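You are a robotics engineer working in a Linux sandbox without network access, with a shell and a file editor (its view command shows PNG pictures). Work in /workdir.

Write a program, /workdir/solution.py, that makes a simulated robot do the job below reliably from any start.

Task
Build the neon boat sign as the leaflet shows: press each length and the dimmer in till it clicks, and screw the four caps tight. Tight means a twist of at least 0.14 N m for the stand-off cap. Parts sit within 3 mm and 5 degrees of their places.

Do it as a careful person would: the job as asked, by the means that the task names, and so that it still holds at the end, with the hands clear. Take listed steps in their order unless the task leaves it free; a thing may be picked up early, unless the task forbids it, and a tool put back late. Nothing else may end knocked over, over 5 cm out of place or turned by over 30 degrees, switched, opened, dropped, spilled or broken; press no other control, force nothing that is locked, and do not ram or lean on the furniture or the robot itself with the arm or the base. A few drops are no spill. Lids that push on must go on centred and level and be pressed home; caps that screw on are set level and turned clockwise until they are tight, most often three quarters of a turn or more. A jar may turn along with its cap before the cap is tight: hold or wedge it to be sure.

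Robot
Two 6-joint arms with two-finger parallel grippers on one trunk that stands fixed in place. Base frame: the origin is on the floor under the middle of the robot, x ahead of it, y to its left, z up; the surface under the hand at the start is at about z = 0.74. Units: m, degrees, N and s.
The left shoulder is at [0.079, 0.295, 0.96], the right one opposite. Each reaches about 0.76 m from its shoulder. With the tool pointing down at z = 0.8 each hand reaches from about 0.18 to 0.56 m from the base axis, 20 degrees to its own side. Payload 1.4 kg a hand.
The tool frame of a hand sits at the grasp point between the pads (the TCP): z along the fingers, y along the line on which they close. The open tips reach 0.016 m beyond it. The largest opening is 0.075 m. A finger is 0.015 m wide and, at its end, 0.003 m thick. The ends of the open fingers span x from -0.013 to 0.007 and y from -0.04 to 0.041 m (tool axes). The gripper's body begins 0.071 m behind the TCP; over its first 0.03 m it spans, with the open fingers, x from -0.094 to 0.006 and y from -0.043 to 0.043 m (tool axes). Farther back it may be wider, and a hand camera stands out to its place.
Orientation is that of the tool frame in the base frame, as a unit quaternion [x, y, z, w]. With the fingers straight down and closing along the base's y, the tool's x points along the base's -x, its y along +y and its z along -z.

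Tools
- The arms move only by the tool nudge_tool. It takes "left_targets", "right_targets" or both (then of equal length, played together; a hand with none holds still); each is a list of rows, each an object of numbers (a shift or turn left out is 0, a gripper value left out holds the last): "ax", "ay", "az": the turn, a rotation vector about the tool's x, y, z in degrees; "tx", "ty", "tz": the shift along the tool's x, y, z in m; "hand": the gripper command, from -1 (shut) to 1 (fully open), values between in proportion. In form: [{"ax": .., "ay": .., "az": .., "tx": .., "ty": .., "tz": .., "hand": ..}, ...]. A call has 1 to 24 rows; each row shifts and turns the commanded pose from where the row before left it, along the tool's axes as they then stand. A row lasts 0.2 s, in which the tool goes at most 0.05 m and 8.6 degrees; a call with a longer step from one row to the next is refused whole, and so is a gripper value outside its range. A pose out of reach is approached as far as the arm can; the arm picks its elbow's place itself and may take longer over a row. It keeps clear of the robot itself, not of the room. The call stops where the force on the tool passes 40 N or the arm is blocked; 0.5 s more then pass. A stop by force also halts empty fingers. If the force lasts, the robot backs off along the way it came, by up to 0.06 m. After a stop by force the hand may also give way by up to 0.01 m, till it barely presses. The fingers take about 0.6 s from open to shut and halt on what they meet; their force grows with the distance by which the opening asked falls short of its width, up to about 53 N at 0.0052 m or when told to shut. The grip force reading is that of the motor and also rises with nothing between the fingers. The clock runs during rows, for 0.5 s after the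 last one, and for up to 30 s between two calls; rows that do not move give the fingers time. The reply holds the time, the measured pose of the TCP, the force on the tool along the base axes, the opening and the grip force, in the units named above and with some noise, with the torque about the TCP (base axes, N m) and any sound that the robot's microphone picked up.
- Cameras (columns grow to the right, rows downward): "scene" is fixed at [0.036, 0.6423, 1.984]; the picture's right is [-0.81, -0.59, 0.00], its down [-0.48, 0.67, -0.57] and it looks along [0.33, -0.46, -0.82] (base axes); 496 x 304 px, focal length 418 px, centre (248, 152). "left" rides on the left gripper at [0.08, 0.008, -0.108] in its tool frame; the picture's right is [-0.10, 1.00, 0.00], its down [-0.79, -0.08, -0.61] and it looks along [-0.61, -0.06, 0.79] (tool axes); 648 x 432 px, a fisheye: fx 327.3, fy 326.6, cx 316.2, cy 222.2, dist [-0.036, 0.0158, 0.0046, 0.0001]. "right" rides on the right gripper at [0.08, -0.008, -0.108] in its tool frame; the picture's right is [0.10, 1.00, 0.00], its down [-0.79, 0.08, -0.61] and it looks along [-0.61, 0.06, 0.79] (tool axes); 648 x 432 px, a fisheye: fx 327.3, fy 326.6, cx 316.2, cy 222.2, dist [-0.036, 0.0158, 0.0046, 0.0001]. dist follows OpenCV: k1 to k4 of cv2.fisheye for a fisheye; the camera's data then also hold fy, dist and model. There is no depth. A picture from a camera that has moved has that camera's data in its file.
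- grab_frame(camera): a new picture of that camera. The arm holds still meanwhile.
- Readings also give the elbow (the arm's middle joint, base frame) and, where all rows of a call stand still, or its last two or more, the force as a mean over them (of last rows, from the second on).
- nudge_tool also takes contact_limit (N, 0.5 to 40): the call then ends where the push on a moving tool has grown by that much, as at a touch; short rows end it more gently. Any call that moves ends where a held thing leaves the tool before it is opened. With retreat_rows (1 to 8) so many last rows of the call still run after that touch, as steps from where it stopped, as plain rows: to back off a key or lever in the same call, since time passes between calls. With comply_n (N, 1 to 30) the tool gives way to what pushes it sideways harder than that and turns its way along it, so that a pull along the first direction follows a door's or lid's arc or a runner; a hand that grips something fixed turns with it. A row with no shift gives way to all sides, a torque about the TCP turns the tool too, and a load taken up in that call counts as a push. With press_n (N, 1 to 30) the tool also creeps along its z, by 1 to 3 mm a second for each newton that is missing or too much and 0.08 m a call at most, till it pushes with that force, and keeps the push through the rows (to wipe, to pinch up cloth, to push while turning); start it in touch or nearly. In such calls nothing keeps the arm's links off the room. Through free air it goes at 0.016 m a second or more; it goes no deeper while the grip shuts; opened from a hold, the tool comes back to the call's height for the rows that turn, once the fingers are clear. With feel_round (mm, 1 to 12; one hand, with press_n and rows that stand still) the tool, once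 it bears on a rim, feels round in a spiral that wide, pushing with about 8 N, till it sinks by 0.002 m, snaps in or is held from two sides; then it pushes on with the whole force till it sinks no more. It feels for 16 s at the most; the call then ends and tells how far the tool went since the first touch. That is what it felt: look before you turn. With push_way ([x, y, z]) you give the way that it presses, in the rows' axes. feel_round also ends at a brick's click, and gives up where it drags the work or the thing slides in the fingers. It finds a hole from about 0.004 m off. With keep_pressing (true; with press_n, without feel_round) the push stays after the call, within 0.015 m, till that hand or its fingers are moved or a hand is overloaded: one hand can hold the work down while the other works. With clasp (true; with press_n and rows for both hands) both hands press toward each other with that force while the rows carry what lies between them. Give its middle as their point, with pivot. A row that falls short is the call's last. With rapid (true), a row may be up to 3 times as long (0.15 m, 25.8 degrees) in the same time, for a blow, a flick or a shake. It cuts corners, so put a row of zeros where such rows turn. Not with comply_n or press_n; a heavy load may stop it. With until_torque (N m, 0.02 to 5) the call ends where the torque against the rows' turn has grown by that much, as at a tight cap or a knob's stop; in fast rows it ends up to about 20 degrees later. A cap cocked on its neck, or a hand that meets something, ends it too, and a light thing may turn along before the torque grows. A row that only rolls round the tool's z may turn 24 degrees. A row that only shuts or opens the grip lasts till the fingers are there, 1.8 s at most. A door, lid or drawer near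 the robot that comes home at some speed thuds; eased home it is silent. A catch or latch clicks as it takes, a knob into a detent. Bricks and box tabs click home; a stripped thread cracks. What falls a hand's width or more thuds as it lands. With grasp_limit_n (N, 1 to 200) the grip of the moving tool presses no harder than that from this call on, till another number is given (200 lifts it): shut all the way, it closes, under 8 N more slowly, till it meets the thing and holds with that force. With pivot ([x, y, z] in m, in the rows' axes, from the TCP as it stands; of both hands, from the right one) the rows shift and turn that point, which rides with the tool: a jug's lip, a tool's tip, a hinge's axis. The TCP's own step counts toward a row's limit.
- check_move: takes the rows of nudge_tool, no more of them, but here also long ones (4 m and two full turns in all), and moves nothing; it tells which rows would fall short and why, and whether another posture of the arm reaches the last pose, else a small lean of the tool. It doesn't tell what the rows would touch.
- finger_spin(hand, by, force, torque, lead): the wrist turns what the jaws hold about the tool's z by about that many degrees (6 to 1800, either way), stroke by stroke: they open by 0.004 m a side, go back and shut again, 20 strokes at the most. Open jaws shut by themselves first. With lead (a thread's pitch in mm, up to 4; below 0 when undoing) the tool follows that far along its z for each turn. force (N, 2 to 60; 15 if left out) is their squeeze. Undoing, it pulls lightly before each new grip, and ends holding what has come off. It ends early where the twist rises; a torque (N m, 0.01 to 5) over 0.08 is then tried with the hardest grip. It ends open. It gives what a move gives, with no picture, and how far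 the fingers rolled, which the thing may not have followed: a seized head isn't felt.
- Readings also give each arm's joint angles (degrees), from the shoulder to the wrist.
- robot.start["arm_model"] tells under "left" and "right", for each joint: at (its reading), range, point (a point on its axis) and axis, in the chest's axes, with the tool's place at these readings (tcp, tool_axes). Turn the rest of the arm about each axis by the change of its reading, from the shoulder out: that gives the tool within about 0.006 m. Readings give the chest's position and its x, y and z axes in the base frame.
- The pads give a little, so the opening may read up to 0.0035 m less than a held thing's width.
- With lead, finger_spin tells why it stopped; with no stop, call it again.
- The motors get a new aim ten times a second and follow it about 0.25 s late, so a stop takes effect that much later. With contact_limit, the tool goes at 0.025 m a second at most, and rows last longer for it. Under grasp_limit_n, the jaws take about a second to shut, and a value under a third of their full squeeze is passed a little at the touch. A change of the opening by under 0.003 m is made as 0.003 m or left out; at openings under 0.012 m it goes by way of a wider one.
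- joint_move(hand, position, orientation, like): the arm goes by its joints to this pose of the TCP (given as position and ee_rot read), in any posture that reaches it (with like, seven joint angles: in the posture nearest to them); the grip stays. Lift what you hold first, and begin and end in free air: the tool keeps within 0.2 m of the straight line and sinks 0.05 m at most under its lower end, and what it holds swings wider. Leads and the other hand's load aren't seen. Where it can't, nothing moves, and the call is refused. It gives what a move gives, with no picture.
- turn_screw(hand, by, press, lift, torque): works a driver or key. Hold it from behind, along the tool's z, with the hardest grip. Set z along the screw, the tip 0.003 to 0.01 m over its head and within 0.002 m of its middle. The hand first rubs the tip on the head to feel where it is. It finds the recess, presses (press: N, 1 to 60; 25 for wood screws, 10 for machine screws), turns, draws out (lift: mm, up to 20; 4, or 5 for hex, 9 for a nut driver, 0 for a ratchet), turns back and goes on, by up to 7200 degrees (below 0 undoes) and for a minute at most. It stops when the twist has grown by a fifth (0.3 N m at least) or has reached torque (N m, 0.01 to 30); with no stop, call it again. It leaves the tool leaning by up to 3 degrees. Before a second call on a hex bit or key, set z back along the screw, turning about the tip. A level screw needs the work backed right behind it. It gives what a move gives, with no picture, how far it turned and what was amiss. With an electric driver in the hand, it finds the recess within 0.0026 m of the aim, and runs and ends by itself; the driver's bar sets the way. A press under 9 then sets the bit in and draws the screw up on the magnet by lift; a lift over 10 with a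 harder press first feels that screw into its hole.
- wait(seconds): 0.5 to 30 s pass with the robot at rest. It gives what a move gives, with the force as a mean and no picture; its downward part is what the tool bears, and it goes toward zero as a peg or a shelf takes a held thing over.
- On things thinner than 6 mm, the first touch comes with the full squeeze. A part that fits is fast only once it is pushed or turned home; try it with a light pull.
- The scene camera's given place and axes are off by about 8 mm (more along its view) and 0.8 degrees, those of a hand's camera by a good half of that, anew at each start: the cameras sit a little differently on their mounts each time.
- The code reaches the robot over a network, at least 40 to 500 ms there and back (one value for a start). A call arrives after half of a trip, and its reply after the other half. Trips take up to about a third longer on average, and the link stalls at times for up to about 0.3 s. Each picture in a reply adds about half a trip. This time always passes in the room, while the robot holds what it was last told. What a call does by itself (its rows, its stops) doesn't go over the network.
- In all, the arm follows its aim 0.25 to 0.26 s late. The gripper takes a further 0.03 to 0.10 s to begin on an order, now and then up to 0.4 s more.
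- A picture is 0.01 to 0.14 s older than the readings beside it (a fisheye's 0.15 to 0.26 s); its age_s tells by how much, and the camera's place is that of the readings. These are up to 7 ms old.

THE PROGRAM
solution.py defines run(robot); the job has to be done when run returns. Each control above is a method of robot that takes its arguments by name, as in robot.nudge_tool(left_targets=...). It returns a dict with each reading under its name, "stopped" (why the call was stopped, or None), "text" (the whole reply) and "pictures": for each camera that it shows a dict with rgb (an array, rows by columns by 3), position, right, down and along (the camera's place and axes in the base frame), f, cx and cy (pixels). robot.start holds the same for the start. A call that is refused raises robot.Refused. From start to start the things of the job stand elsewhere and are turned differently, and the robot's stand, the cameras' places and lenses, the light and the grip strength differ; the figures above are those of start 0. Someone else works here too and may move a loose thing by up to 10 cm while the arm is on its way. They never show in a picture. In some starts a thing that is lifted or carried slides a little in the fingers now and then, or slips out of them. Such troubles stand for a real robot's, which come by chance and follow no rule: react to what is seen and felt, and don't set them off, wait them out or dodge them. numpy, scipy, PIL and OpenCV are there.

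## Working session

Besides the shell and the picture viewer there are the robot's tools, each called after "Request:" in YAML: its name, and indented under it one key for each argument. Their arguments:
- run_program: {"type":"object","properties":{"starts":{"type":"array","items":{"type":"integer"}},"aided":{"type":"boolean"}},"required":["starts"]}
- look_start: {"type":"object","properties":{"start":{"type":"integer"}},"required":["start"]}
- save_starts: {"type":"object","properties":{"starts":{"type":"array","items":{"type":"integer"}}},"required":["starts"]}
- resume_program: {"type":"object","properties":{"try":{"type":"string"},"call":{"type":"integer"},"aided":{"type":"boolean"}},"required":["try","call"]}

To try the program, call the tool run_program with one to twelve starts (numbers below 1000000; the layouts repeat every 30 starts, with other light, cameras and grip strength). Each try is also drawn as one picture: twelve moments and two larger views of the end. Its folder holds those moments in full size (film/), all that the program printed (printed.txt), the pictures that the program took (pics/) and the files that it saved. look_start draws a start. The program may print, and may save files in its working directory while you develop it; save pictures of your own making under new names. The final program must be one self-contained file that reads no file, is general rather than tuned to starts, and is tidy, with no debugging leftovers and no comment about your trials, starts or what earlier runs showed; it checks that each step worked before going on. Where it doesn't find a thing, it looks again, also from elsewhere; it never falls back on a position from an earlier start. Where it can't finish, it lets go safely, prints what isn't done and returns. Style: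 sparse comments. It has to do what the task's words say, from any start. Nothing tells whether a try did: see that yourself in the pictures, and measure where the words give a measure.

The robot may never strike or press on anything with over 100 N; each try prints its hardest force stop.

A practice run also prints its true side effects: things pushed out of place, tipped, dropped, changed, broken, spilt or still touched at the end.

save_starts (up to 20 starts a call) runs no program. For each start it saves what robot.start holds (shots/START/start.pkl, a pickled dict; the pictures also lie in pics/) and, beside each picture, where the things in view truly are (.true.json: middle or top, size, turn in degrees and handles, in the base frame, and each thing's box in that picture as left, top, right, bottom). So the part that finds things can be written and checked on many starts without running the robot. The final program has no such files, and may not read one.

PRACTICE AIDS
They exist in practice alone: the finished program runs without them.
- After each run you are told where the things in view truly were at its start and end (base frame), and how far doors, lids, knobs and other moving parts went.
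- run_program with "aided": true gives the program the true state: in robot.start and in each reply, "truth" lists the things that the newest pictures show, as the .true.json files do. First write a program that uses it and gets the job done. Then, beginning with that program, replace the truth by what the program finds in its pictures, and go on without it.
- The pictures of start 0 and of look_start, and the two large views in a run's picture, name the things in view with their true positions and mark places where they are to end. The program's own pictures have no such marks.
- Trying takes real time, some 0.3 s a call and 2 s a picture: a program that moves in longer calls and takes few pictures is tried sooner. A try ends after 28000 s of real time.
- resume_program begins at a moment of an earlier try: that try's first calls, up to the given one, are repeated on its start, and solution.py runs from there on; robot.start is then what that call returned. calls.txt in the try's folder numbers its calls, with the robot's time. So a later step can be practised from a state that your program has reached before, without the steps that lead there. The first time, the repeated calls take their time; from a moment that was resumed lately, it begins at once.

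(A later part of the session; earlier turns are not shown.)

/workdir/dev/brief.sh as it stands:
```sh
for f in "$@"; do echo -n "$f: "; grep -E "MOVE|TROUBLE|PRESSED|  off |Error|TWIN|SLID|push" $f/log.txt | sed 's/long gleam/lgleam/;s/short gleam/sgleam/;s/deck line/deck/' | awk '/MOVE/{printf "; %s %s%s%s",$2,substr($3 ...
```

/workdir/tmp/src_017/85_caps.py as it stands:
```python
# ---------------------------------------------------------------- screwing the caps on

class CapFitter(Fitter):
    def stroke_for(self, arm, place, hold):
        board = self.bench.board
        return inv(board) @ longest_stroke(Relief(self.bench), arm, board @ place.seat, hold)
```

Request:
run_program:
  starts: [0,3,4,6,9]
  aided: true

```text
start 0: the program ran to its end; ended at 434 s after 227 calls; force stops 0; side effects: none; picture: runs/018_start0/film.png
truly, at the start (base frame, m): sign backboard middle [0.495, -0.05, 0.758], turned -90.0 degrees; neon wave middle [0.399, -0.376, 0.748], turned -92.0 degrees; neon wave middle [0.662, -0.372, 0.748], turned 89.0 degrees; neon hull middle [0.308, 0.091, 0.748], turned -84.0 degrees; neon deck line middle [0.458, 0.213, 0.746], turned -102.0 degrees; neon mast middle [0.41, 0.268, 0.748], turned 5.0 degrees; neon pennant middle [0.743, 0.376, 0.746], turned 158.0 degrees; neon mainsail middle [0.554, 0.204, 0.748], turned -88.0 degrees; neon jib middle [0.534, 0.327, 0.748], turned -88.0 degrees; neon sun middle [0.605, -0.577, 0.748], turned 45.0 degrees; neon horizon middle [0.397, -0.584, 0.746], turned 77.0 degrees; long neon gleam middle [0.649, 0.191, 0.746], turned 115.0 degrees; short neon gleam middle [0.553, 0.428, 0.746], turned 7.0 degrees; neon gull middle [0.455, -0.283, 0.748], turned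 -98.0 degrees; neon gull middle [0.517, -0.362, 0.748], turned 102.0 degrees; dimmer middle [0.337, 0.258, 0.75], turned 63.0 degrees
truly, at the end (base frame, m): sign backboard middle [0.494, -0.05, 0.758], turned -90.0 degrees; neon wave middle [0.399, -0.376, 0.748], turned -92.0 degrees; neon wave middle [0.662, -0.372, 0.748], turned 89.0 degrees; neon hull middle [0.308, 0.091, 0.748], turned -84.0 degrees; neon deck line middle [0.458, 0.213, 0.746], turned -102.0 degrees; neon mast middle [0.41, 0.268, 0.748], turned 5.0 degrees; neon pennant middle [0.743, 0.376, 0.746], turned 158.0 degrees; neon mainsail middle [0.554, 0.204, 0.748], turned -88.0 degrees; neon jib middle [0.534, 0.327, 0.748], turned -88.0 degrees; neon sun middle [0.605, -0.577, 0.748], turned 45.0 degrees; neon horizon middle [0.397, -0.584, 0.746], turned 77.0 degrees; long neon gleam middle [0.649, 0.191, 0.746], turned 115.0 degrees; short neon gleam middle [0.552, 0.439, 0.748], turned 3.0 degrees; neon gull middle [0.455, -0.283, 0.748], turned -98.0 degrees; neon gull middle [0.517, -0.362, 0.748], turned 102.0 degrees; dimmer middle [0.337, 0.258, 0.75], turned 63.0 degrees

start 3: the program ran to its end; ended at 661 s after 315 calls; force stops 0; side effects: none; picture: runs/018_start3/film.png
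truly, at the start (base frame, m): sign backboard middle [0.412, -0.203, 0.758], turned -92.0 degrees; neon wave middle [0.219, -0.389, 0.748], turned 97.0 degrees; neon wave middle [0.311, -0.489, 0.748], turned -106.0 degrees; neon hull middle [0.251, 0.13, 0.748], turned -86.0 degrees; neon deck line middle [0.553, 0.2, 0.746], turned 25.0 degrees; neon mast middle [0.311, 0.115, 0.748], turned -4.0 degrees; neon pennant middle [0.307, 0.285, 0.746], turned 29.0 degrees; neon mainsail middle [0.41, 0.055, 0.748], turned -87.0 degrees; neon jib middle [0.608, 0.074, 0.748], turned 1.0 degrees; neon sun middle [0.401, -0.475, 0.748], turned -66.0 degrees; neon horizon middle [0.322, -0.646, 0.746], turned -22.0 degrees; long neon gleam middle [0.515, 0.295, 0.746], turned -53.0 degrees; short neon gleam middle [0.423, 0.251, 0.746], turned 123.0 degrees; neon gull middle [0.216, -0.572, 0.748], turned -145.0 degrees; neon gull middle [0.429, -0.604, 0.748], turned 108.0 degrees; dimmer middle [0.36, 0.264, 0.75], turned -176.0 degrees
truly, at the end (base frame, m): sign backboard middle [0.412, -0.203, 0.758], turned -92.0 degrees; neon wave middle [0.219, -0.389, 0.748], turned 97.0 degrees; neon wave middle [0.311, -0.489, 0.748], turned -106.0 degrees; neon hull middle [0.251, 0.13, 0.748], turned -86.0 degrees; neon deck line middle [0.548, 0.212, 0.748], turned 25.0 degrees; neon mainsail middle [0.41, 0.055, 0.748], turned -87.0 degrees; neon jib middle [0.608, 0.074, 0.748], turned 1.0 degrees; neon sun middle [0.401, -0.475, 0.748], turned -66.0 degrees; neon horizon middle [0.322, -0.646, 0.746], turned -22.0 degrees; long neon gleam middle [0.522, 0.301, 0.748], turned -53.0 degrees; short neon gleam middle [0.412, 0.245, 0.748], turned 123.0 degrees; neon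 gull middle [0.216, -0.572, 0.748], turned -145.0 degrees; neon gull middle [0.429, -0.604, 0.748], turned 108.0 degrees; dimmer middle [0.36, 0.264, 0.75], turned -176.0 degrees; stand-off cap middle [0.558, -0.481, 0.746], turned -132.0 degrees; stand-off cap middle [0.529, -0.717, 0.746], turned 124.0 degrees

start 4: the program ran to its end; ended at 573 s after 373 calls; force stops 0; side effects: none; picture: runs/018_start4/film.png
truly, at the start (base frame, m): sign backboard middle [0.499, -0.045, 0.758], turned -92.0 degrees; neon wave middle [0.326, -0.534, 0.748], turned 94.0 degrees; neon wave middle [0.358, -0.364, 0.748], turned -55.0 degrees; neon hull middle [0.343, 0.287, 0.748], turned -83.0 degrees; neon deck line middle [0.508, 0.257, 0.746], turned 81.0 degrees; neon mast middle [0.404, 0.236, 0.748], turned 2.0 degrees; neon pennant middle [0.402, 0.423, 0.746], turned 83.0 degrees; neon mainsail middle [0.607, 0.462, 0.748], turned -36.0 degrees; neon jib middle [0.642, 0.233, 0.748], turned -10.0 degrees; neon sun middle [0.722, -0.385, 0.748], turned -69.0 degrees; neon horizon middle [0.542, -0.493, 0.746], turned 179.0 degrees; long neon gleam middle [0.511, 0.422, 0.746], turned 106.0 degrees; short neon gleam middle [0.325, 0.464, 0.746], turned 143.0 degrees; neon gull middle [0.311, -0.177, 0.748], turned -66.0 degrees; neon gull middle [0.423, -0.571, 0.748], turned -137.0 degrees; dimmer middle [0.449, 0.483, 0.75], turned -49.0 degrees
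truly, at the end (base frame, m): sign backboard middle [0.499, -0.046, 0.758], turned -92.0 degrees; neon wave middle [0.326, -0.534, 0.748], turned 94.0 degrees; neon wave middle [0.358, -0.364, 0.748], turned -55.0 degrees; neon hull middle [0.343, 0.287, 0.748], turned -83.0 degrees; neon mast middle [0.55, 0.012, 0.776], turned 87.0 degrees; neon jib middle [0.642, 0.233, 0.748], turned -10.0 degrees; neon sun middle [0.722, -0.385, 0.748], turned -69.0 degrees; neon horizon middle [0.542, -0.493, 0.746], turned 179.0 degrees; long neon gleam middle [0.498, 0.418, 0.748], turned 106.0 degrees; short neon gleam middle [0.32, 0.456, 0.748], turned 143.0 degrees; neon gull middle [0.311, -0.177, 0.748], turned -66.0 degrees; neon gull middle [0.423, -0.571, 0.748], turned -137.0 degrees; dimmer middle [0.515, 0.511, 0.75], turned -49.0 degrees; stand-off cap middle [0.327, 0.072, 0.746], turned -102.0 degrees; stand-off cap middle [0.335, -0.004, 0.746], turned 179.0 degrees; stand-off cap middle [0.797, -0.272, 0.746], turned 168.0 degrees

start 6: the program ran to its end; ended at 667 s after 432 calls; force stops 0; side effects: none; picture: runs/018_start6/film.png
truly, at the start (base frame, m): sign backboard middle [0.455, 0.001, 0.758], turned -90.0 degrees; neon wave middle [0.439, -0.438, 0.748], turned -171.0 degrees; neon wave middle [0.344, -0.292, 0.748], turned -93.0 degrees; neon hull middle [0.31, 0.298, 0.748], turned -91.0 degrees; neon deck line middle [0.266, 0.004, 0.746], turned -118.0 degrees; neon mast middle [0.516, 0.264, 0.746], turned -119.0 degrees; neon pennant middle [0.361, 0.487, 0.746], turned 113.0 degrees; neon mainsail middle [0.669, 0.306, 0.748], turned -133.0 degrees; neon jib middle [0.509, 0.396, 0.748], turned 87.0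 degrees; neon sun middle [0.626, -0.342, 0.748], turned -86.0 degrees; neon horizon middle [0.426, -0.34, 0.746], turned -49.0 degrees; long neon gleam middle [0.412, 0.464, 0.746], turned -90.0 degrees; short neon gleam middle [0.613, 0.55, 0.746], turned 170.0 degrees; neon gull middle [0.526, -0.359, 0.748], turned -166.0 degrees; neon gull middle [0.289, -0.521, 0.748], turned -55.0 degrees; dimmer middle [0.384, 0.343, 0.75], turned 118.0 degrees
truly, at the end (base frame, m): sign backboard middle [0.455, 0.002, 0.758], turned -90.0 degrees; neon wave middle [0.439, -0.438, 0.748], turned -171.0 degrees; neon wave middle [0.344, -0.292, 0.748], turned -93.0 degrees; neon hull middle [0.31, 0.298, 0.748], turned -91.0 degrees; neon deck line middle [0.266, 0.004, 0.746], turned -118.0 degrees; neon mast middle [0.6, 0.232, 0.746], turned -120.0 degrees; neon pennant middle [0.35, 0.482, 0.748], turned 113.0 degrees; neon mainsail middle [0.669, 0.306, 0.748], turned -133.0 degrees; neon jib middle [0.509, 0.396, 0.748], turned 87.0 degrees; neon sun middle [0.626, -0.342, 0.748], turned -86.0 degrees; neon horizon middle [0.426, -0.34, 0.746], turned -49.0 degrees; long neon gleam middle [0.421, 0.464, 0.748], turned -90.0 degrees; short neon gleam middle [0.611, 0.538, 0.748], turned 170.0 degrees; neon gull middle [0.526, -0.359, 0.748], turned -166.0 degrees; neon gull middle [0.289, -0.521, 0.748], turned -55.0 degrees; dimmer middle [0.384, 0.343, 0.75], turned 118.0 degrees

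start 9: the program ran to its end; ended at 204 s after 115 calls; force stops 0; side effects: none; picture: runs/018_start9/film.png
truly, at the start (base frame, m): sign backboard middle [0.395, -0.05, 0.758], turned -90.0 degrees; neon wave middle [0.244, -0.313, 0.748], turned 79.0 degrees; neon wave middle [0.396, -0.334, 0.748], turned -77.0 degrees; neon hull middle [0.278, 0.235, 0.748], turned 123.0 degrees; neon deck line middle [0.565, 0.054, 0.746], turned -94.0 degrees; neon mast middle [0.275, 0.501, 0.746], turned -99.0 degrees; neon pennant middle [0.226, 0.071, 0.746], turned -126.0 degrees; neon mainsail middle [0.467, 0.265, 0.748], turned 99.0 degrees; neon jib middle [0.47, 0.494, 0.748], turned 2.0 degrees; neon sun middle [0.469, -0.341, 0.748], turned -100.0 degrees; neon horizon middle [0.554, -0.385, 0.746], turned -91.0 degrees; long neon gleam middle [0.403, 0.37, 0.746], turned 162.0 degrees; short neon gleam middle [0.303, 0.424, 0.746], turned -124.0 degrees; neon gull middle [0.213, -0.473, 0.748], turned 80.0 degrees; neon gull middle [0.3, -0.461, 0.748], turned -95.0 degrees; dimmer middle [0.603, 0.382, 0.75], turned -62.0 degrees
truly, at the end (base frame, m): sign backboard middle [0.395, -0.05, 0.758], turned -90.0 degrees; neon wave middle [0.244, -0.313, 0.748], turned 79.0 degrees; neon wave middle [0.396, -0.334, 0.748], turned -77.0 degrees; neon hull middle [0.278, 0.235, 0.748], turned 123.0 degrees; neon deck line middle [0.565, 0.054, 0.746], turned -94.0 degrees; neon mast middle [0.275, 0.501, 0.746], turned -99.0 degrees; neon pennant middle [0.226, 0.071, 0.746], turned -126.0 degrees; neon mainsail middle [0.467, 0.265, 0.748], turned 99.0 degrees; neon jib middle [0.47, 0.494, 0.748], turned 2.0 degrees; neon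 sun middle [0.469, -0.341, 0.748], turned -100.0 degrees; neon horizon middle [0.554, -0.385, 0.746], turned -91.0 degrees; long neon gleam middle [0.399, 0.358, 0.748], turned 162.0 degrees; short neon gleam middle [0.313, 0.418, 0.748], turned -124.0 degrees; neon gull middle [0.213, -0.473, 0.748], turned 80.0 degrees; neon gull middle [0.3, -0.461, 0.748], turned -95.0 degrees; dimmer middle [0.603, 0.382, 0.75], turned -62.0 degrees
```

```bash
cd /workdir; for s in 0 3 4 6 9; do echo "== $s"; cat runs/018_start$s/printed.txt | tail -5; grep -E "^MOVE|^CAP|TROUBLE|ROLLED|Error|LOST rolled|LOST|crease|  off " runs/018_start$s/log.txt | sed 's/hold \[[^]]*\]//' | cut -c1-170 | grep -v "LOST rolled"; done
```

```text
== 0
  crease 0.07
MOVE short gleam left cost 0.0 roll None from [0.56 0.43 0.74] to [ 0.11 -0.08]  tilt 12 t 112.2 call 55
TROUBLE the short gleam rests on another side than expected 
  crease 0.10
MOVE short gleam left cost 0.2 roll None from [0.56 0.43 0.74] to [ 0.11 -0.08]  tilt 12 t 133.8 call 68
TROUBLE the short gleam rests on another side than expected 
  crease 0.06
MOVE short gleam left cost 0.0 roll None from [0.56 0.43 0.74] to [ 0.11 -0.08]  tilt 12 t 153.6 call 80
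TROUBLE the short gleam rests on another side than expected 
  crease 0.07
MOVE short gleam left cost 0.5 roll None from [0.56 0.43 0.74] to [ 0.11 -0.08]  tilt 24 t 177.4 call 94
  ROLLED
MOVE cap right cost 10.2 carry [ 0.32 -0.14] from [ 0.67 -0.12  0.74] to [-0.16  0.12]  tilt 38 t 195.6 call 105
TROUBLE the fingers have missed the cap 
MOVE cap right cost 11.8 carry [ 0.32 -0.14] from [ 0.67 -0.12  0.74] to [-0.16  0.12]  tilt 38 t 219.4 call 117
TROUBLE the cap has moved 
MOVE cap right cost 12.7 carry [ 0.32 -0.19] from [ 0.67 -0.11  0.74] to [-0.16  0.12]  tilt 38 t 222.0 call 119
TROUBLE the fingers have missed the cap 
MOVE cap right cost 13.1 carry [ 0.32 -0.19] from [ 0.67 -0.11  0.74] to [-0.16  0.12]  tilt 38 t 242.4 call 131
TROUBLE the cap has moved 
MOVE cap right cost 4.5 carry [ 0.32 -0.22] from [ 0.58 -0.28  0.74] to [-0.16  0.12]  tilt 12 t 245.0 call 133
MOVE cap left cost 0.8 seat None from [ 0.32 -0.22  0.74] to [-0.16  0.12]  tilt 33 t 274.3 call 149
TROUBLE the cap has moved 
MOVE cap left cost 1.6 seat None from [ 0.31 -0.22  0.74] to [-0.16  0.12]  tilt 33 t 295.3 call 159
  off [1.39 1.39 1.39 0.01 0.01 0.01 7.42 7.42 7.42] F [-10.8   3.7   4. ] []
  off [0.45 0.45 0.45 2.32 2.32 2.32 7.06 7.06 7.06] F [-2.3  0.9  5.8] []
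  off [-0.49 -0.49 -0.49 -0.17 -0.17 -0.17  1.9   1.9   1.9 ] F [-10.2   3.2   3.2] []
CAP left [-0.16  0.12] stroke 120.0 tilt 41 open 0.042 t 351.6 call 197
TROUBLE the cap is not on its stud 
== 3
  crease 0.38
MOVE short gleam left cost 0.1 roll None from [0.43 0.25 0.74] to [ 0.11 -0.08]  tilt 0 t 109.1 call 56
  ROLLED
  crease 0.06
MOVE long gleam left cost 0.0 roll None from [0.52 0.3  0.74] to [ 0.11 -0.05]  tilt 12 t 131.0 call 69
TROUBLE the long gleam rests on another side than expected 
  crease 0.05
MOVE long gleam left cost 0.2 roll None from [0.52 0.3  0.74] to [ 0.11 -0.05]  tilt 12 t 151.3 call 82
  ROLLED
  crease 0.39
MOVE pennant left cost 0.0 roll None from [0.32 0.29 0.74] to [-0.03  0.11]  tilt 0 t 171.5 call 94
  ROLLED
  crease 0.35
MOVE deck line left cost 0.1 roll None from [0.56 0.2  0.74] to [-0.06 -0.04]  tilt 12 t 191.2 call 106
  ROLLED
MOVE cap right cost 0.3 seat None from [ 0.57 -0.48  0.74] to [-0.16  0.12]  tilt 24 t 207.7 call 116
TROUBLE the cap does not lie where it was seen 
MOVE cap right cost 0.3 seat None from [ 0.52 -0.58  0.74] to [-0.16  0.12]  tilt 24 t 216.0 call 119
  off [0.05 0.05 0.05 0.07 0.07 0.07 2.   2.   2.  ] F [-2.4 -1.3  4.5] [([0.558, -0.481, 0.746], -132.0, 0)]
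CAP right [-0.16  0.12] stroke 135.0 tilt 24 open 0.046 t 243.7 call 136
MOVE cap right cost 0.3 seat None from [ 0.51 -0.65  0.74] to [-0.16 -0.12]  tilt 24 t 430.2 call 203
  off [-0.24 -0.24 -0.24  1.33  1.33  1.33  8.14  8.14  8.14] F [-2.7 -2.9  9.5] []
  off [-0.81 -0.81 -0.81  0.79  0.79  0.79  7.99  7.99  7.99] F [-2.4 -4.2  7.6] []
  off [ 1.41  1.41  1.41 -1.19 -1.19 -1.19  3.07  3.07  3.07] F [-1.4 -0.8  3. ] []
CAP right [-0.16 -0.12] stroke 142.5 tilt 0 open 0.038000000000000006 t 477.4 call 235
== 4
  crease 0.48
TROUBLE the short gleam does not lie where it was seen 
  crease 0.43
MOVE short gleam left cost 0.1 roll None from [0.32 0.47 0.74] to [ 0.11 -0.08]  tilt 0 t 102.9 call 57
  ROLLED
  crease 0.42
MOVE long gleam left cost 0.3 roll None from [0.5  0.42 0.74] to [ 0.11 -0.05]  tilt 0 t 121.0 call 69
  ROLLED
  crease 0.42
MOVE pennant left cost 0.1 roll None from [0.39 0.42 0.74] to [-0.03  0.11]  tilt 0 t 139.8 call 81
  ROLLED
  crease 0.08
TROUBLE the deck line does not lie where it was seen 
  crease 0.39
MOVE deck line left cost 0.3 roll None from [0.5  0.26 0.74] to [-0.06 -0.04]  tilt 0 t 172.0 call 97
  ROLLED
MOVE mast left cost 0.7 seat None from [0.39 0.24 0.74] to [-0.06  0.05]  tilt 24 t 188.2 call 108
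  off [-2.68 -2.26 -2.62 -2.38 -1.47 -1.46 -1.47 -1.46  8.59  6.65  8.3   7.2 ] F [-0.8  0.2  3.1] [([0.549, 0.015, 0.784], 88.0, 1)]
  off [1.24 1.28 1.24 1.27 1.96 2.01 1.97 1.99 8.62 4.8  8.05 5.88] F [-3.3  2.1  2.5] [([0.552, 0.011, 0.783], 88.0, 2)]
MOVE cap right cost 4.7 carry [0.32 0.07] from [ 0.43 -0.29  0.74] to [-0.16  0.12]  tilt 0 t 241.5 call 146
MOVE cap left cost 0.7 seat None from [0.31 0.07 0.74] to [-0.16  0.12]  tilt 33 t 270.7 call 162
  off [1.25 1.25 1.25 2.07 2.07 2.07 8.41 8.41 8.41] F [-2.9  1.8  5.8] []
  off [1.87 1.87 1.87 0.22 0.22 0.22 8.74 8.74 8.74] F [-9.4  2.9  3.6] []
  off [ 0.29  0.29  0.29 -1.03 -1.03 -1.03  9.    9.    9.  ] F [-4.4  1.1  5.1] []
  off [2.26 2.26 2.26 3.78 3.78 3.78 8.68 8.68 8.68] F [-8.   2.8  3.8] []
  off [-0.84 -0.84 -0.84 -1.51 -1.51 -1.51  8.82  8.82  8.82] F [-8.2  3.1  3.6] []
  off [1.47 1.47 1.47 2.56 2.56 2.56 8.73 8.73 8.73] F [-7.5  3.1  5.2] []
TROUBLE the cap does not go into its place 
MOVE cap left cost 0.7 seat None from [0.56 0.26 0.74] to [-0.16  0.12]  tilt 33 t 350.6 call 221
  off [ 0.57  0.57  0.57  0.91  0.91  0.91 12.33 12.33 12.33] F [-7.7  3.2  4.9] []
  off [-0.51 -0.51 -0.51 -2.82 -2.82 -2.82 12.52 12.52 12.52] F [-5.8  1.3  6. ] []
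  off [ 0.08  0.08  0.08  1.63  1.63  1.63 12.23 12.23 12.23] F [-11.1   3.7   4.6] []
  off [ 1.    1.    1.    2.07  2.07  2.07 12.33 12.33 12.33] F [-3.7  1.2  5.6] []
  off [-0.04 -0.04 -0.04 -0.82 -0.82 -0.82 12.52 12.52 12.52] F [-9.5  3.4  5.3] []
  off [ 2.32  2.32  2.32  7.02  7.02  7.02 11.83 11.83 11.83] F [-12.8   5.8   3.9] []
TROUBLE the cap does not go into its place 
MOVE cap left cost 1.0 seat None from [0.54 0.19 0.74] to [-0.16  0.12]  tilt 33 t 420.5 call 276
  off [ 0.34  0.34  0.34  1.13  1.13  1.13 10.33 10.33 10.33] F [-7.5  3.2  5.4] []
  off [ 1.05  1.05  1.05 -0.44 -0.44 -0.44 10.17 10.17 10.17] F [-8.7  3.1  4.6] []
  off [ 1.09  1.09  1.09 -0.96 -0.96 -0.96 10.08 10.08 10.08] F [-4.8  1.4  4.5] []
  off [2.76 2.76 2.76 5.46 5.46 5.46 9.23 9.23 9.23] F [-4.3  0.8  5.5] []
  off [-2.21 -2.21 -2.21 -3.54 -3.54 -3.54  5.05  5.05  5.05] F [-5.5  2.6  3.6] []
  off [ 2.47  2.47  2.47  3.91  3.91  3.91 10.28 10.28 10.28] F [-11.3   4.9   3.2] []
TROUBLE the cap does not go into its place 
MOVE cap left cost 1.3 seat None from [0.59 0.29 0.74] to [-0.16  0.12]  tilt 33 t 477.6 call 324
TROUBLE the cap does not lie where it was seen 
MOVE cap right cost 5.1 carry [0.32 0.07] from [ 0.57 -0.38  0.74] to [-0.16  0.12]  tilt 12 t 481.0 call 326
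MOVE cap left cost 0.9 seat None from [0.32 0.07 0.74] to [-0.16  0.12]  tilt 33 t 512.1 call 344
TROUBLE the cap does not lie where it was seen 
MOVE cap right cost 5.1 carry [0.32 0.07] from [ 0.47 -0.43  0.74] to [-0.16  0.12]  tilt 0 t 523.1 call 347
TROUBLE something is in the way of the cap 
MOVE cap left cost 1.3 seat None from [ 0.32 -0.    0.74] to [-0.16  0.12]  tilt 33 t 560.6 call 369
TROUBLE the cap does not lie where it was seen 
== 6
  crease 0.26
MOVE short gleam left cost 0.5 roll None from [0.61 0.55 0.74] to [ 0.11 -0.08]  tilt 33 t 97.5 call 55
  ROLLED
  crease 0.03
MOVE long gleam left cost 0.0 roll None from [0.41 0.47 0.74] to [ 0.11 -0.05]  tilt 0 t 116.6 call 68
TROUBLE the long gleam rests on another side than expected 
  crease 0.02
MOVE long gleam left cost 0.1 roll None from [0.41 0.47 0.74] to [ 0.11 -0.05]  tilt 0 t 134.1 call 80
TROUBLE the long gleam rests on another side than expected 
  crease 0.04
MOVE long gleam left cost 0.8 roll None from [0.41 0.47 0.74] to [ 0.11 -0.05]  tilt 0 t 151.0 call 92
TROUBLE the long gleam rests on another side than expected 
  crease 0.03
MOVE long gleam left cost 0.2 roll None from [0.41 0.47 0.74] to [ 0.11 -0.05]  tilt 0 t 170.5 call 104
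  ROLLED
  crease 0.40
MOVE pennant left cost 0.2 roll None from [0.36 0.49 0.74] to [-0.03  0.11]  tilt 0 t 188.5 call 116
  ROLLED
MOVE cap right cost 4.1 carry [ 0.27 -0.14] from [ 0.58 -0.23  0.74] to [-0.16  0.12]  tilt 12 t 203.5 call 126
TROUBLE the cap does not lie where it was seen 
MOVE cap left cost 0.9 seat None from [ 0.4  -0.21  0.74] to [-0.16  0.12]  tilt 41 t 210.9 call 129
  off [0.18 0.18 0.18 1.54 1.54 1.54 7.47 7.47 7.47] F [-2.8  0.4  4.5] [([0.474, -0.238, 0.746], -109.0, 0)]
  off [1.61 1.61 1.61 3.94 3.94 3.94 7.81 7.81 7.81] F [-3.9  1.4  4.3] [([0.474, -0.238, 0.746], -109.0, 0)]
  off [ 0.01  0.01  0.01 -0.5  -0.5  -0.5   7.05  7.05  7.05] F [-3.8  2.1  4.6] [([0.474, -0.238, 0.746], -109.0, 0)]
  off [0.88 0.88 0.88 2.94 2.94 2.94 7.57 7.57 7.57] F [-3.2  1.1  4.9] [([0.474, -0.238, 0.746], -109.0, 0)]
  off [-1.87 -1.87 -1.87 -2.61 -2.61 -2.61  7.62  7.62  7.62] F [-4.   1.8  5.8] [([0.474, -0.238, 0.746], -109.0, 0)]
  off [1.17 1.17 1.17 4.07 4.07 4.07 7.6  7.6  7.6 ] F [-3.3  0.6  4.2] [([0.474, -0.238, 0.746], -109.0, 0)]
TROUBLE the cap does not go into its place 
MOVE cap left cost 0.6 seat None from [0.63 0.21 0.74] to [-0.16  0.12]  tilt 33 t 289.1 call 190
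  off [0.8  0.8  0.8  0.68 0.68 0.68 8.3  8.3  8.3 ] F [-3.8  1.9  6.3] [([0.474, -0.238, 0.746], -109.0, 0)]
  off [0.92 0.92 0.92 0.48 0.48 0.48 8.19 8.19 8.19] F [-5.   1.7  5.3] [([0.474, -0.238, 0.746], -109.0, 0)]
  off [ 1.33  1.33  1.33 -0.43 -0.43 -0.43  7.67  7.67  7.67] F [-5.4  1.1  4. ] [([0.474, -0.238, 0.746], -109.0, 0)]
  off [1.93 1.93 1.93 4.46 4.46 4.46 7.44 7.44 7.44] F [-7.   2.8  5.3] [([0.474, -0.238, 0.746], -109.0, 0)]
  off [ 0.26  0.26  0.26 -3.19 -3.19 -3.19  7.73  7.73  7.73] F [-5.2  0.9  5. ] [([0.474, -0.238, 0.746], -109.0, 0)]
  off [1.77 1.77 1.77 3.37 3.37 3.37 7.41 7.41 7.41] F [-4.4  1.2  5. ] [([0.474, -0.238, 0.746], -109.0, 0)]
TROUBLE the cap does not go into its place 
MOVE cap left cost 1.5 seat None from [0.65 0.24 0.74] to [-0.16  0.12]  tilt 33 t 358.6 call 249
  off [ 0.65  0.65  0.65 -0.2  -0.2  -0.2   9.24  9.24  9.24] F [-4.8  1.3  5.3] [([0.474, -0.238, 0.746], -109.0, 0)]
  off [-1.18 -1.18 -1.18 -2.18 -2.18 -2.18  9.37  9.37  9.37] F [-4.1  1.5  5.6] [([0.474, -0.238, 0.746], -109.0, 0)]
  off [-0.41 -0.41 -0.41 -0.98 -0.98 -0.98  9.36  9.36  9.36] F [-5.6  1.1  4.8] [([0.474, -0.238, 0.746], -109.0, 0)]
  off [1.49 1.49 1.49 3.66 3.66 3.66 9.3  9.3  9.3 ] F [-1.3  0.8  4.7] [([0.474, -0.238, 0.746], -109.0, 0)]
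  off [-0.64 -0.64 -0.64 -2.58 -2.58 -2.58  9.18  9.18  9.18] F [-5.1  1.5  3.9] [([0.474, -0.238, 0.746], -109.0, 0)]
  off [1.41 1.41 1.41 3.4  3.4  3.4  9.17 9.17 9.17] F [-4.1  0.8  5.1] [([0.474, -0.238, 0.746], -109.0, 0)]
TROUBLE the cap does not go into its place 
MOVE cap left cost 0.6 seat None from [0.44 0.24 0.74] to [-0.16  0.12]  tilt 24 t 429.8 call 309
  off [0.95 0.95 0.95 1.87 1.87 1.87 8.52 8.52 8.52] F [ 0.9 -0.1  6.8] [([0.474, -0.238, 0.746], -109.0, 0)]
  off [-0.23 -0.23 -0.23 -1.41 -1.41 -1.41  8.52  8.52  8.52] F [-4.1  1.5  4.4] [([0.474, -0.238, 0.746], -109.0, 0)]
  off [ 0.1   0.1   0.1  -0.34 -0.34 -0.34  8.47  8.47  8.47] F [-8.1  2.9  5. ] [([0.474, -0.238, 0.746], -109.0, 0)]
  off [1.09 1.09 1.09 2.61 2.61 2.61 8.39 8.39 8.39] F [-7.7  2.2  4.4] [([0.474, -0.238, 0.746], -109.0, 0)]
  off [-1.73 -1.73 -1.73 -2.58 -2.58 -2.58  3.58  3.58  3.58] F [-5.4  1.8  4.1] [([0.474, -0.238, 0.746], -109.0, 0)]
CAP left [-0.16  0.12] stroke 142.5 tilt 24 open 0.042 t 480.8 call 353
== 9
  crease 0.06
MOVE short gleam left cost 0.0 roll None from [0.31 0.43 0.74] to [ 0.11 -0.08]  tilt 0 t 107.6 call 55
TROUBLE the short gleam rests on another side than expected 
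  crease 0.05
MOVE short gleam left cost 0.1 roll None from [0.31 0.43 0.74] to [ 0.11 -0.08]  tilt 0 t 127.4 call 67
  ROLLED
  crease 0.36
MOVE long gleam left cost 0.0 roll None from [0.41 0.37 0.74] to [ 0.11 -0.05]  tilt 0 t 147.9 call 79
  ROLLED
TROUBLE a pose is out of reach 
TROUBLE a pose is out of reach 
TROUBLE a pose is out of reach 
TROUBLE a pose is out of reach 
TROUBLE a pose is out of reach 
TROUBLE a pose is out of reach 
TROUBLE a pose is out of reach 
  crease 0.08
MOVE deck line left cost 3.2 roll None from [0.57 0.06 0.74] to [-0.06 -0.04]  tilt 41 t 186.4 call 104
TROUBLE the deck line rests on another side than expected 
```

```bash
cd /workdir; ls; wc -l src/*; ls -d */ | head -50; ls runs 2>/dev/null | tail -20
```

```text
dev
pics
runs
shots
solution.py
src
start0
tmp
   166 src/10_geom.py
   145 src/20_shapes.py
   433 src/30_vision.py
   288 src/40_arm.py
   155 src/50_bench.py
   238 src/60_plan.py
   134 src/70_hands.py
   328 src/80_work.py
    84 src/85_caps.py
   137 src/90_job.py
  2108 total
dev/
pics/
runs/
shots/
src/
start0/
tmp/
014_start2
015_start0
015_start2
015_start3
015_start4
016_start0
016_start2
016_start3
016_start4
016_start6
017_start0
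017_start2
017_start3
017_start4
017_start6
018_start0
018_start3
018_start4
018_start6
018_start9
```

```bash
cd /workdir; cat src/85_caps.py src/90_job.py
```

```text
# ---------------------------------------------------------------- screwing the caps tight

CAP_OPENING = 0.034
CAP_GRIP = 24  # so light that the fingers slip before a thread suffers
TIGHT = 0.17  # N m
STROKE_STEP = 7.5
LEAST_TURN, MOST_TURN = 500, 1700  # degrees that a cap takes from its stud's tip to tight
ABOUT_CAP = np.diag(1 / np.r_[0.003, 0.003, 0.0025, np.radians([2, 2, 6])])


def longest_stroke(relief, arm, seat, hold):
    """A cap's poses along the longest clockwise turn that the hand can give it from this grip."""
    caps = seat @ pose(turn(2, -np.arange(0, 720, STROKE_STEP)))
    free = rate(relief, arm, caps @ hold, CAP_OPENING) < 3
    run = max(np.split(np.arange(len(free)), np.flatnonzero(~free)), key=len)[1:]
    return caps[run[max(len(run) - 20, 0) // 2:][:20]]


class CapFitter(Fitter):
    def choose_stroke(self, place):
        """An arm, and its poses on the board for a long stroke; a different one at each try."""
        relief, board, options = Relief(self.bench), self.bench.board, []
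        for arm, (pitch, hold) in itertools.product(self.arms.values(), zip(PITCHES, grasps_for(place.shape).tools)):
            tools = longest_stroke(relief, arm, board @ place.seat, hold) @ hold
            if len(tools) > 3:
                options.append((40 / (len(tools) - 1) + (pitch / 45) ** 2 + strain(arm, tools).mean() / 2, arm, inv(board) @ tools))
        if not options:
            raise Trouble('a cap is out of reach')
        _, arm, tools = sorted(options, key=lambda option: option[0])[place.tries % min(len(options), 3)]
        place.tries += 1
        return arm, tools

    def stroke(self, arm, axis, degrees):
        """Grips the cap, turns it clockwise and lets go; gives how far it went, and whether the twist stopped it."""
        arm.grip(0, grasp_limit_n=CAP_GRIP)
        start, resisted = arm.tool, False
        if abs(arm.width - 0.024) > 0.003:
            return None, False
        spins = pose(turn(2, -np.arange(0, degrees + 1, STROKE_STEP)[1:]), -0.003 * UP)
        path = arm.joints(axis @ spins @ inv(axis) @ start)
        try:
            arm.glide(path[np.cumprod(~np.isnan(path[:, 0]), dtype=bool)], until_torque=TIGHT)
        except Trouble as stop:
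            resisted = 'torque' in str(stop)
            if not resisted:
                raise
        return -yaw_of(arm.tool @ inv(start)), resisted

    def screw_tight(self, place):
        """Turns a cap stroke by stroke, till it resists the twist twice in a row."""
        arm, tools = self.choose_stroke(place)
        opening = min(self.widest_opening(arm, self.bench.board @ tool, CAP_OPENING) for tool in tools[::2])
        log('CAP',arm.hand,place.seat[:2,3],'stroke',(len(tools)-1)*STROKE_STEP,'tilt %.0f'%angle_between(tools[0,:3,2],-UP),'open',opening,'t',self.robot.time,'call',self.robot.count) #dbg
        board = self.come_over(arm, tools[0], 0.022, opening)
        arm.settle(arm.raised(board @ tools[0], 0.018), ABOUT_CAP, 0.7, 2)
        arm.sink_to(board @ tools[0], 0)
        trim, resisted_before = np.zeros(6), False
        while True:
            board = self.sight(arm, board)
            miss=arm.miss(board@tools[0]);hh=cap_height(self,board,place) #dbg
            arm.settle(board @ tools[0], ABOUT_CAP, 1, 3)
            miss2=arm.miss(board@tools[0]) #dbg
            turned, resisted = self.stroke(arm, board @ place.seat, (len(tools) - 1) * STROKE_STEP)
            log('  stroke',turned and round(turned),resisted,'sum %.0f'%place.turned,hh,'miss',miss[:3]*1000,miss2[:3]*1000,'w %.1f'%(arm.width*1000),'F',arm.force,'M',arm.reply[arm.hand+'_moment'],'board',board[:2,3]*1000,'%.1f'%yaw_of(board),'t',self.robot.time) #dbg
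            if turned is None:
                place.state, self.last_seen = 'empty', (board @ place.seat)[:3, 3]
                arm.grip(opening)
                raise Trouble('the cap is not on its stud')
            place.turned += turned
            arm.grip(opening)
            if (resisted and resisted_before and turned < 35) or place.turned > MOST_TURN:
                break
            resisted_before = resisted
            back = arm.joints(board @ tools[min(max(round(turned / STROKE_STEP), 1), len(tools)) - 1::-1])
            back = back[~np.isnan(back[:, 0])]
            arm.glide(back + trim * np.linspace(0, 1, len(back) + 1)[1:, None])
            trim = (trim + 0.7 * (back[-1] - arm.q)).clip(-0.8, 0.8)
        probe(self,arm,board,place,tools,opening) #dbg
        self.back_out(arm)
        self.calibration.move_board(board)
        if not resisted or place.turned < LEAST_TURN * (place.tries < 3):
            place.turned = min(place.turned, LEAST_TURN)
            raise Trouble('the cap does not screw tight')
        place.state = 'seated'
# ---------------------------------------------------------------- the job

TRIES = 7  # setbacks allowed for each part
MISHAPS = (Trouble, ValueError)


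class Lost(Trouble):
    """No more of a kind of part can be found or reached."""


class Job(CapFitter):
    def __init__(self, robot):
        super().__init__(robot)
        self.last_seen, self.move, self.failed = self.bench.board[:3, 3], None, []

    def choices(self, places):
        """Pairs of a loose part and a place for it: parts on the board first, then the most promising, then the closest."""
        def rank(pair):
            thing, place = pair
            misses = sum(norm(at - thing.pose[:3, 3]) < 0.02 for at in self.misses)
            return (misses - is_raised(thing.pose) * 1.6 + thing.misfits.count(place) - len(thing.misfits) / 2
                    + norm(thing.pose[:3, 3] - (self.bench.board @ place.seat)[:3, 3]) / 4)

        pairs = [(thing, place) for thing in self.bench.things for place in places if thing.shape.upright is place.shape]
        return [pair for pair in sorted(pairs, key=rank) if rank(pair) < 2.9]

    def plan(self, places):
        for thing, place in self.choices(places):
            self.last_seen = thing.pose[:3, 3]
            if thing.shape is not place.shape and not thing.foot_known:
                self.find_foot(thing, sum(move.kind == 'roll' for move in self.failed) in (2, 4))
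            move = Planner(self.bench, list(self.arms.values()), thing, place, self.failed).best()
            if move:
                return move, place
        return None

    def search(self, places):
        """Looks for a part that can be taken: from all sides where one was last seen, then all over the table."""
        last = self.last_seen[:2]
        spots = sorted(grid((0.28, 0.46, 0.64), np.arange(-0.63, 0.64, 0.18)), key=lambda spot: norm(spot - last))
        looks = [(last, h) for h in (0, 60, -60)] + [(spot, h) for h in (0, 50) for spot in spots]
        for spot, heading in looks:
            picture = self.view(self.nearest_arm(spot), (*spot, TABLE_Z + 0.01), 0.25, (heading, -10, 0))
            if picture:
                self.bench.note(picture, places[0].shape)
                log('  search',picture.number,spot,[(t.shape.name,t.pose[:3,3]) for t in self.bench.things if t.shape.upright is places[0].shape],true_of(self.robot,places[0].shape.name)) #dbg
                planned = self.plan(places)
                if planned:
                    return planned
        raise Lost('no %s can be found within reach' % places[0].shape.name)

    def advance(self, places):
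        """One move toward filling one of these like places."""
        for place in places:
            if place.state == 'loose':
                return self.screw_tight(place) if place.shape.name == 'cap' else self.press_from_above(place)
        move, place = self.plan(places) or self.search(places)
        self.move = move
        log('MOVE',place.shape.name,move.arm.hand,'cost %.1f'%move.cost,move.kind,None if move.spot is None else move.spot[:2,3],'from',move.thing.pose[:3,3],'to',place.seat[:2,3],'hold',move.hold[:3,3]*1000,'tilt %.0f'%angle_between(move.hold[:3,2],-UP),'t',self.robot.time,'call',self.robot.count) #dbg
        if move.kind == 'roll':
            return self.roll_over(move)
        self.take(move)
        if move.kind == 'carry':
            self.put(move.arm, move.spot)
        else:
            self.seat(move.arm, [place] + [p for p in places if p is not place and p not in move.thing.misfits])

    def clear_hand(self, arm):
        if self.held and not self.fills_grip(arm, self.held.shape):
            self.last_seen, self.held = (arm.tool @ inv(self.grasp))[:3, 3], None
        if Relief(self.bench).clearance(arm, arm.tool, arm.width) < 0.02:
            self.back_out(arm) if self.held else self.let_go(arm, arm.width + 0.008)
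        if self.board_in_doubt:
            self.find_board_again(arm)
        if self.held:
            self.set_aside(arm)

    def recover(self):
        """Gets the hand empty and clear after a setback."""
        for _ in range(3):
            with contextlib.suppress(*MISHAPS):
                return self.clear_hand(self.busy)
        with contextlib.suppress(*MISHAPS):
            self.let_go(self.busy, self.busy.width + 0.012)

    def fill(self, places):
        """Works at a step of the leaflet till its places are filled, or it has failed too often."""
        self.failed, self.misses, setbacks = [], [], 0
        while setbacks < TRIES * len(places) and (unfilled := [place for place in places if place.state != 'seated']):
            self.move = None
            try:
                self.advance(unfilled)
                setbacks += 0.25
            except Lost as lost:
                log('LOST',lost) #dbg
                return
            except MISHAPS as trouble:
                log('TROUBLE',trouble,'' if isinstance(trouble,Trouble) else traceback.format_exc()) #dbg
                setbacks += 1
                self.failed += [self.move] if self.move else []
                self.recover()

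    def inspect(self):
        """Looks over the board; a place that is seen to be bare has to be filled again."""
        places, counts = self.bench.places, 0
        for arm, x in itertools.product(self.arms.values(), (-0.05, 0.05)):
            picture = self.view(arm, self.bench.board[:3, 3] + (x, 0.06 * SIDE[arm.hand], 0), 0.27)
            fit = picture and fit_board(picture, places, self.bench.board, (0.004,) * 3 + (1,) * 3, (8, 5, 3, 3))
            if fit and fit.share > 0.5:
                counts = counts + np.array([coverage(picture, p.shape, fit.pose @ p.seat) for p in places])
        log('INSPECT',np.transpose(counts)) #dbg
        for place, (shown, coloured) in zip(places, counts + np.zeros((len(places), 2))):
            if place.state == 'seated' and shown > 15 and coloured < 0.15 * shown:
                place.state = 'empty'

    def build(self):
        self.survey()
        for _ in range(2):
            for _, step in itertools.groupby(self.bench.places, lambda place: place.shape):
                self.fill(list(step))
            self.inspect()
            if all(place.state == 'seated' for place in self.bench.places):
                return


def run(robot):
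    job = Job(robot)
    try:
        job.build()
    except MISHAPS as trouble:
        print('Stopped:', trouble)
        job.recover()
    for arm in job.arms.values():
        with contextlib.suppress(*MISHAPS):
            job.park(arm)
    undone = [place.shape.name for place in job.bench.places if place.state != 'seated']
    print('Not done: ' + ', '.join(undone) if undone else 'The sign is built.')
```

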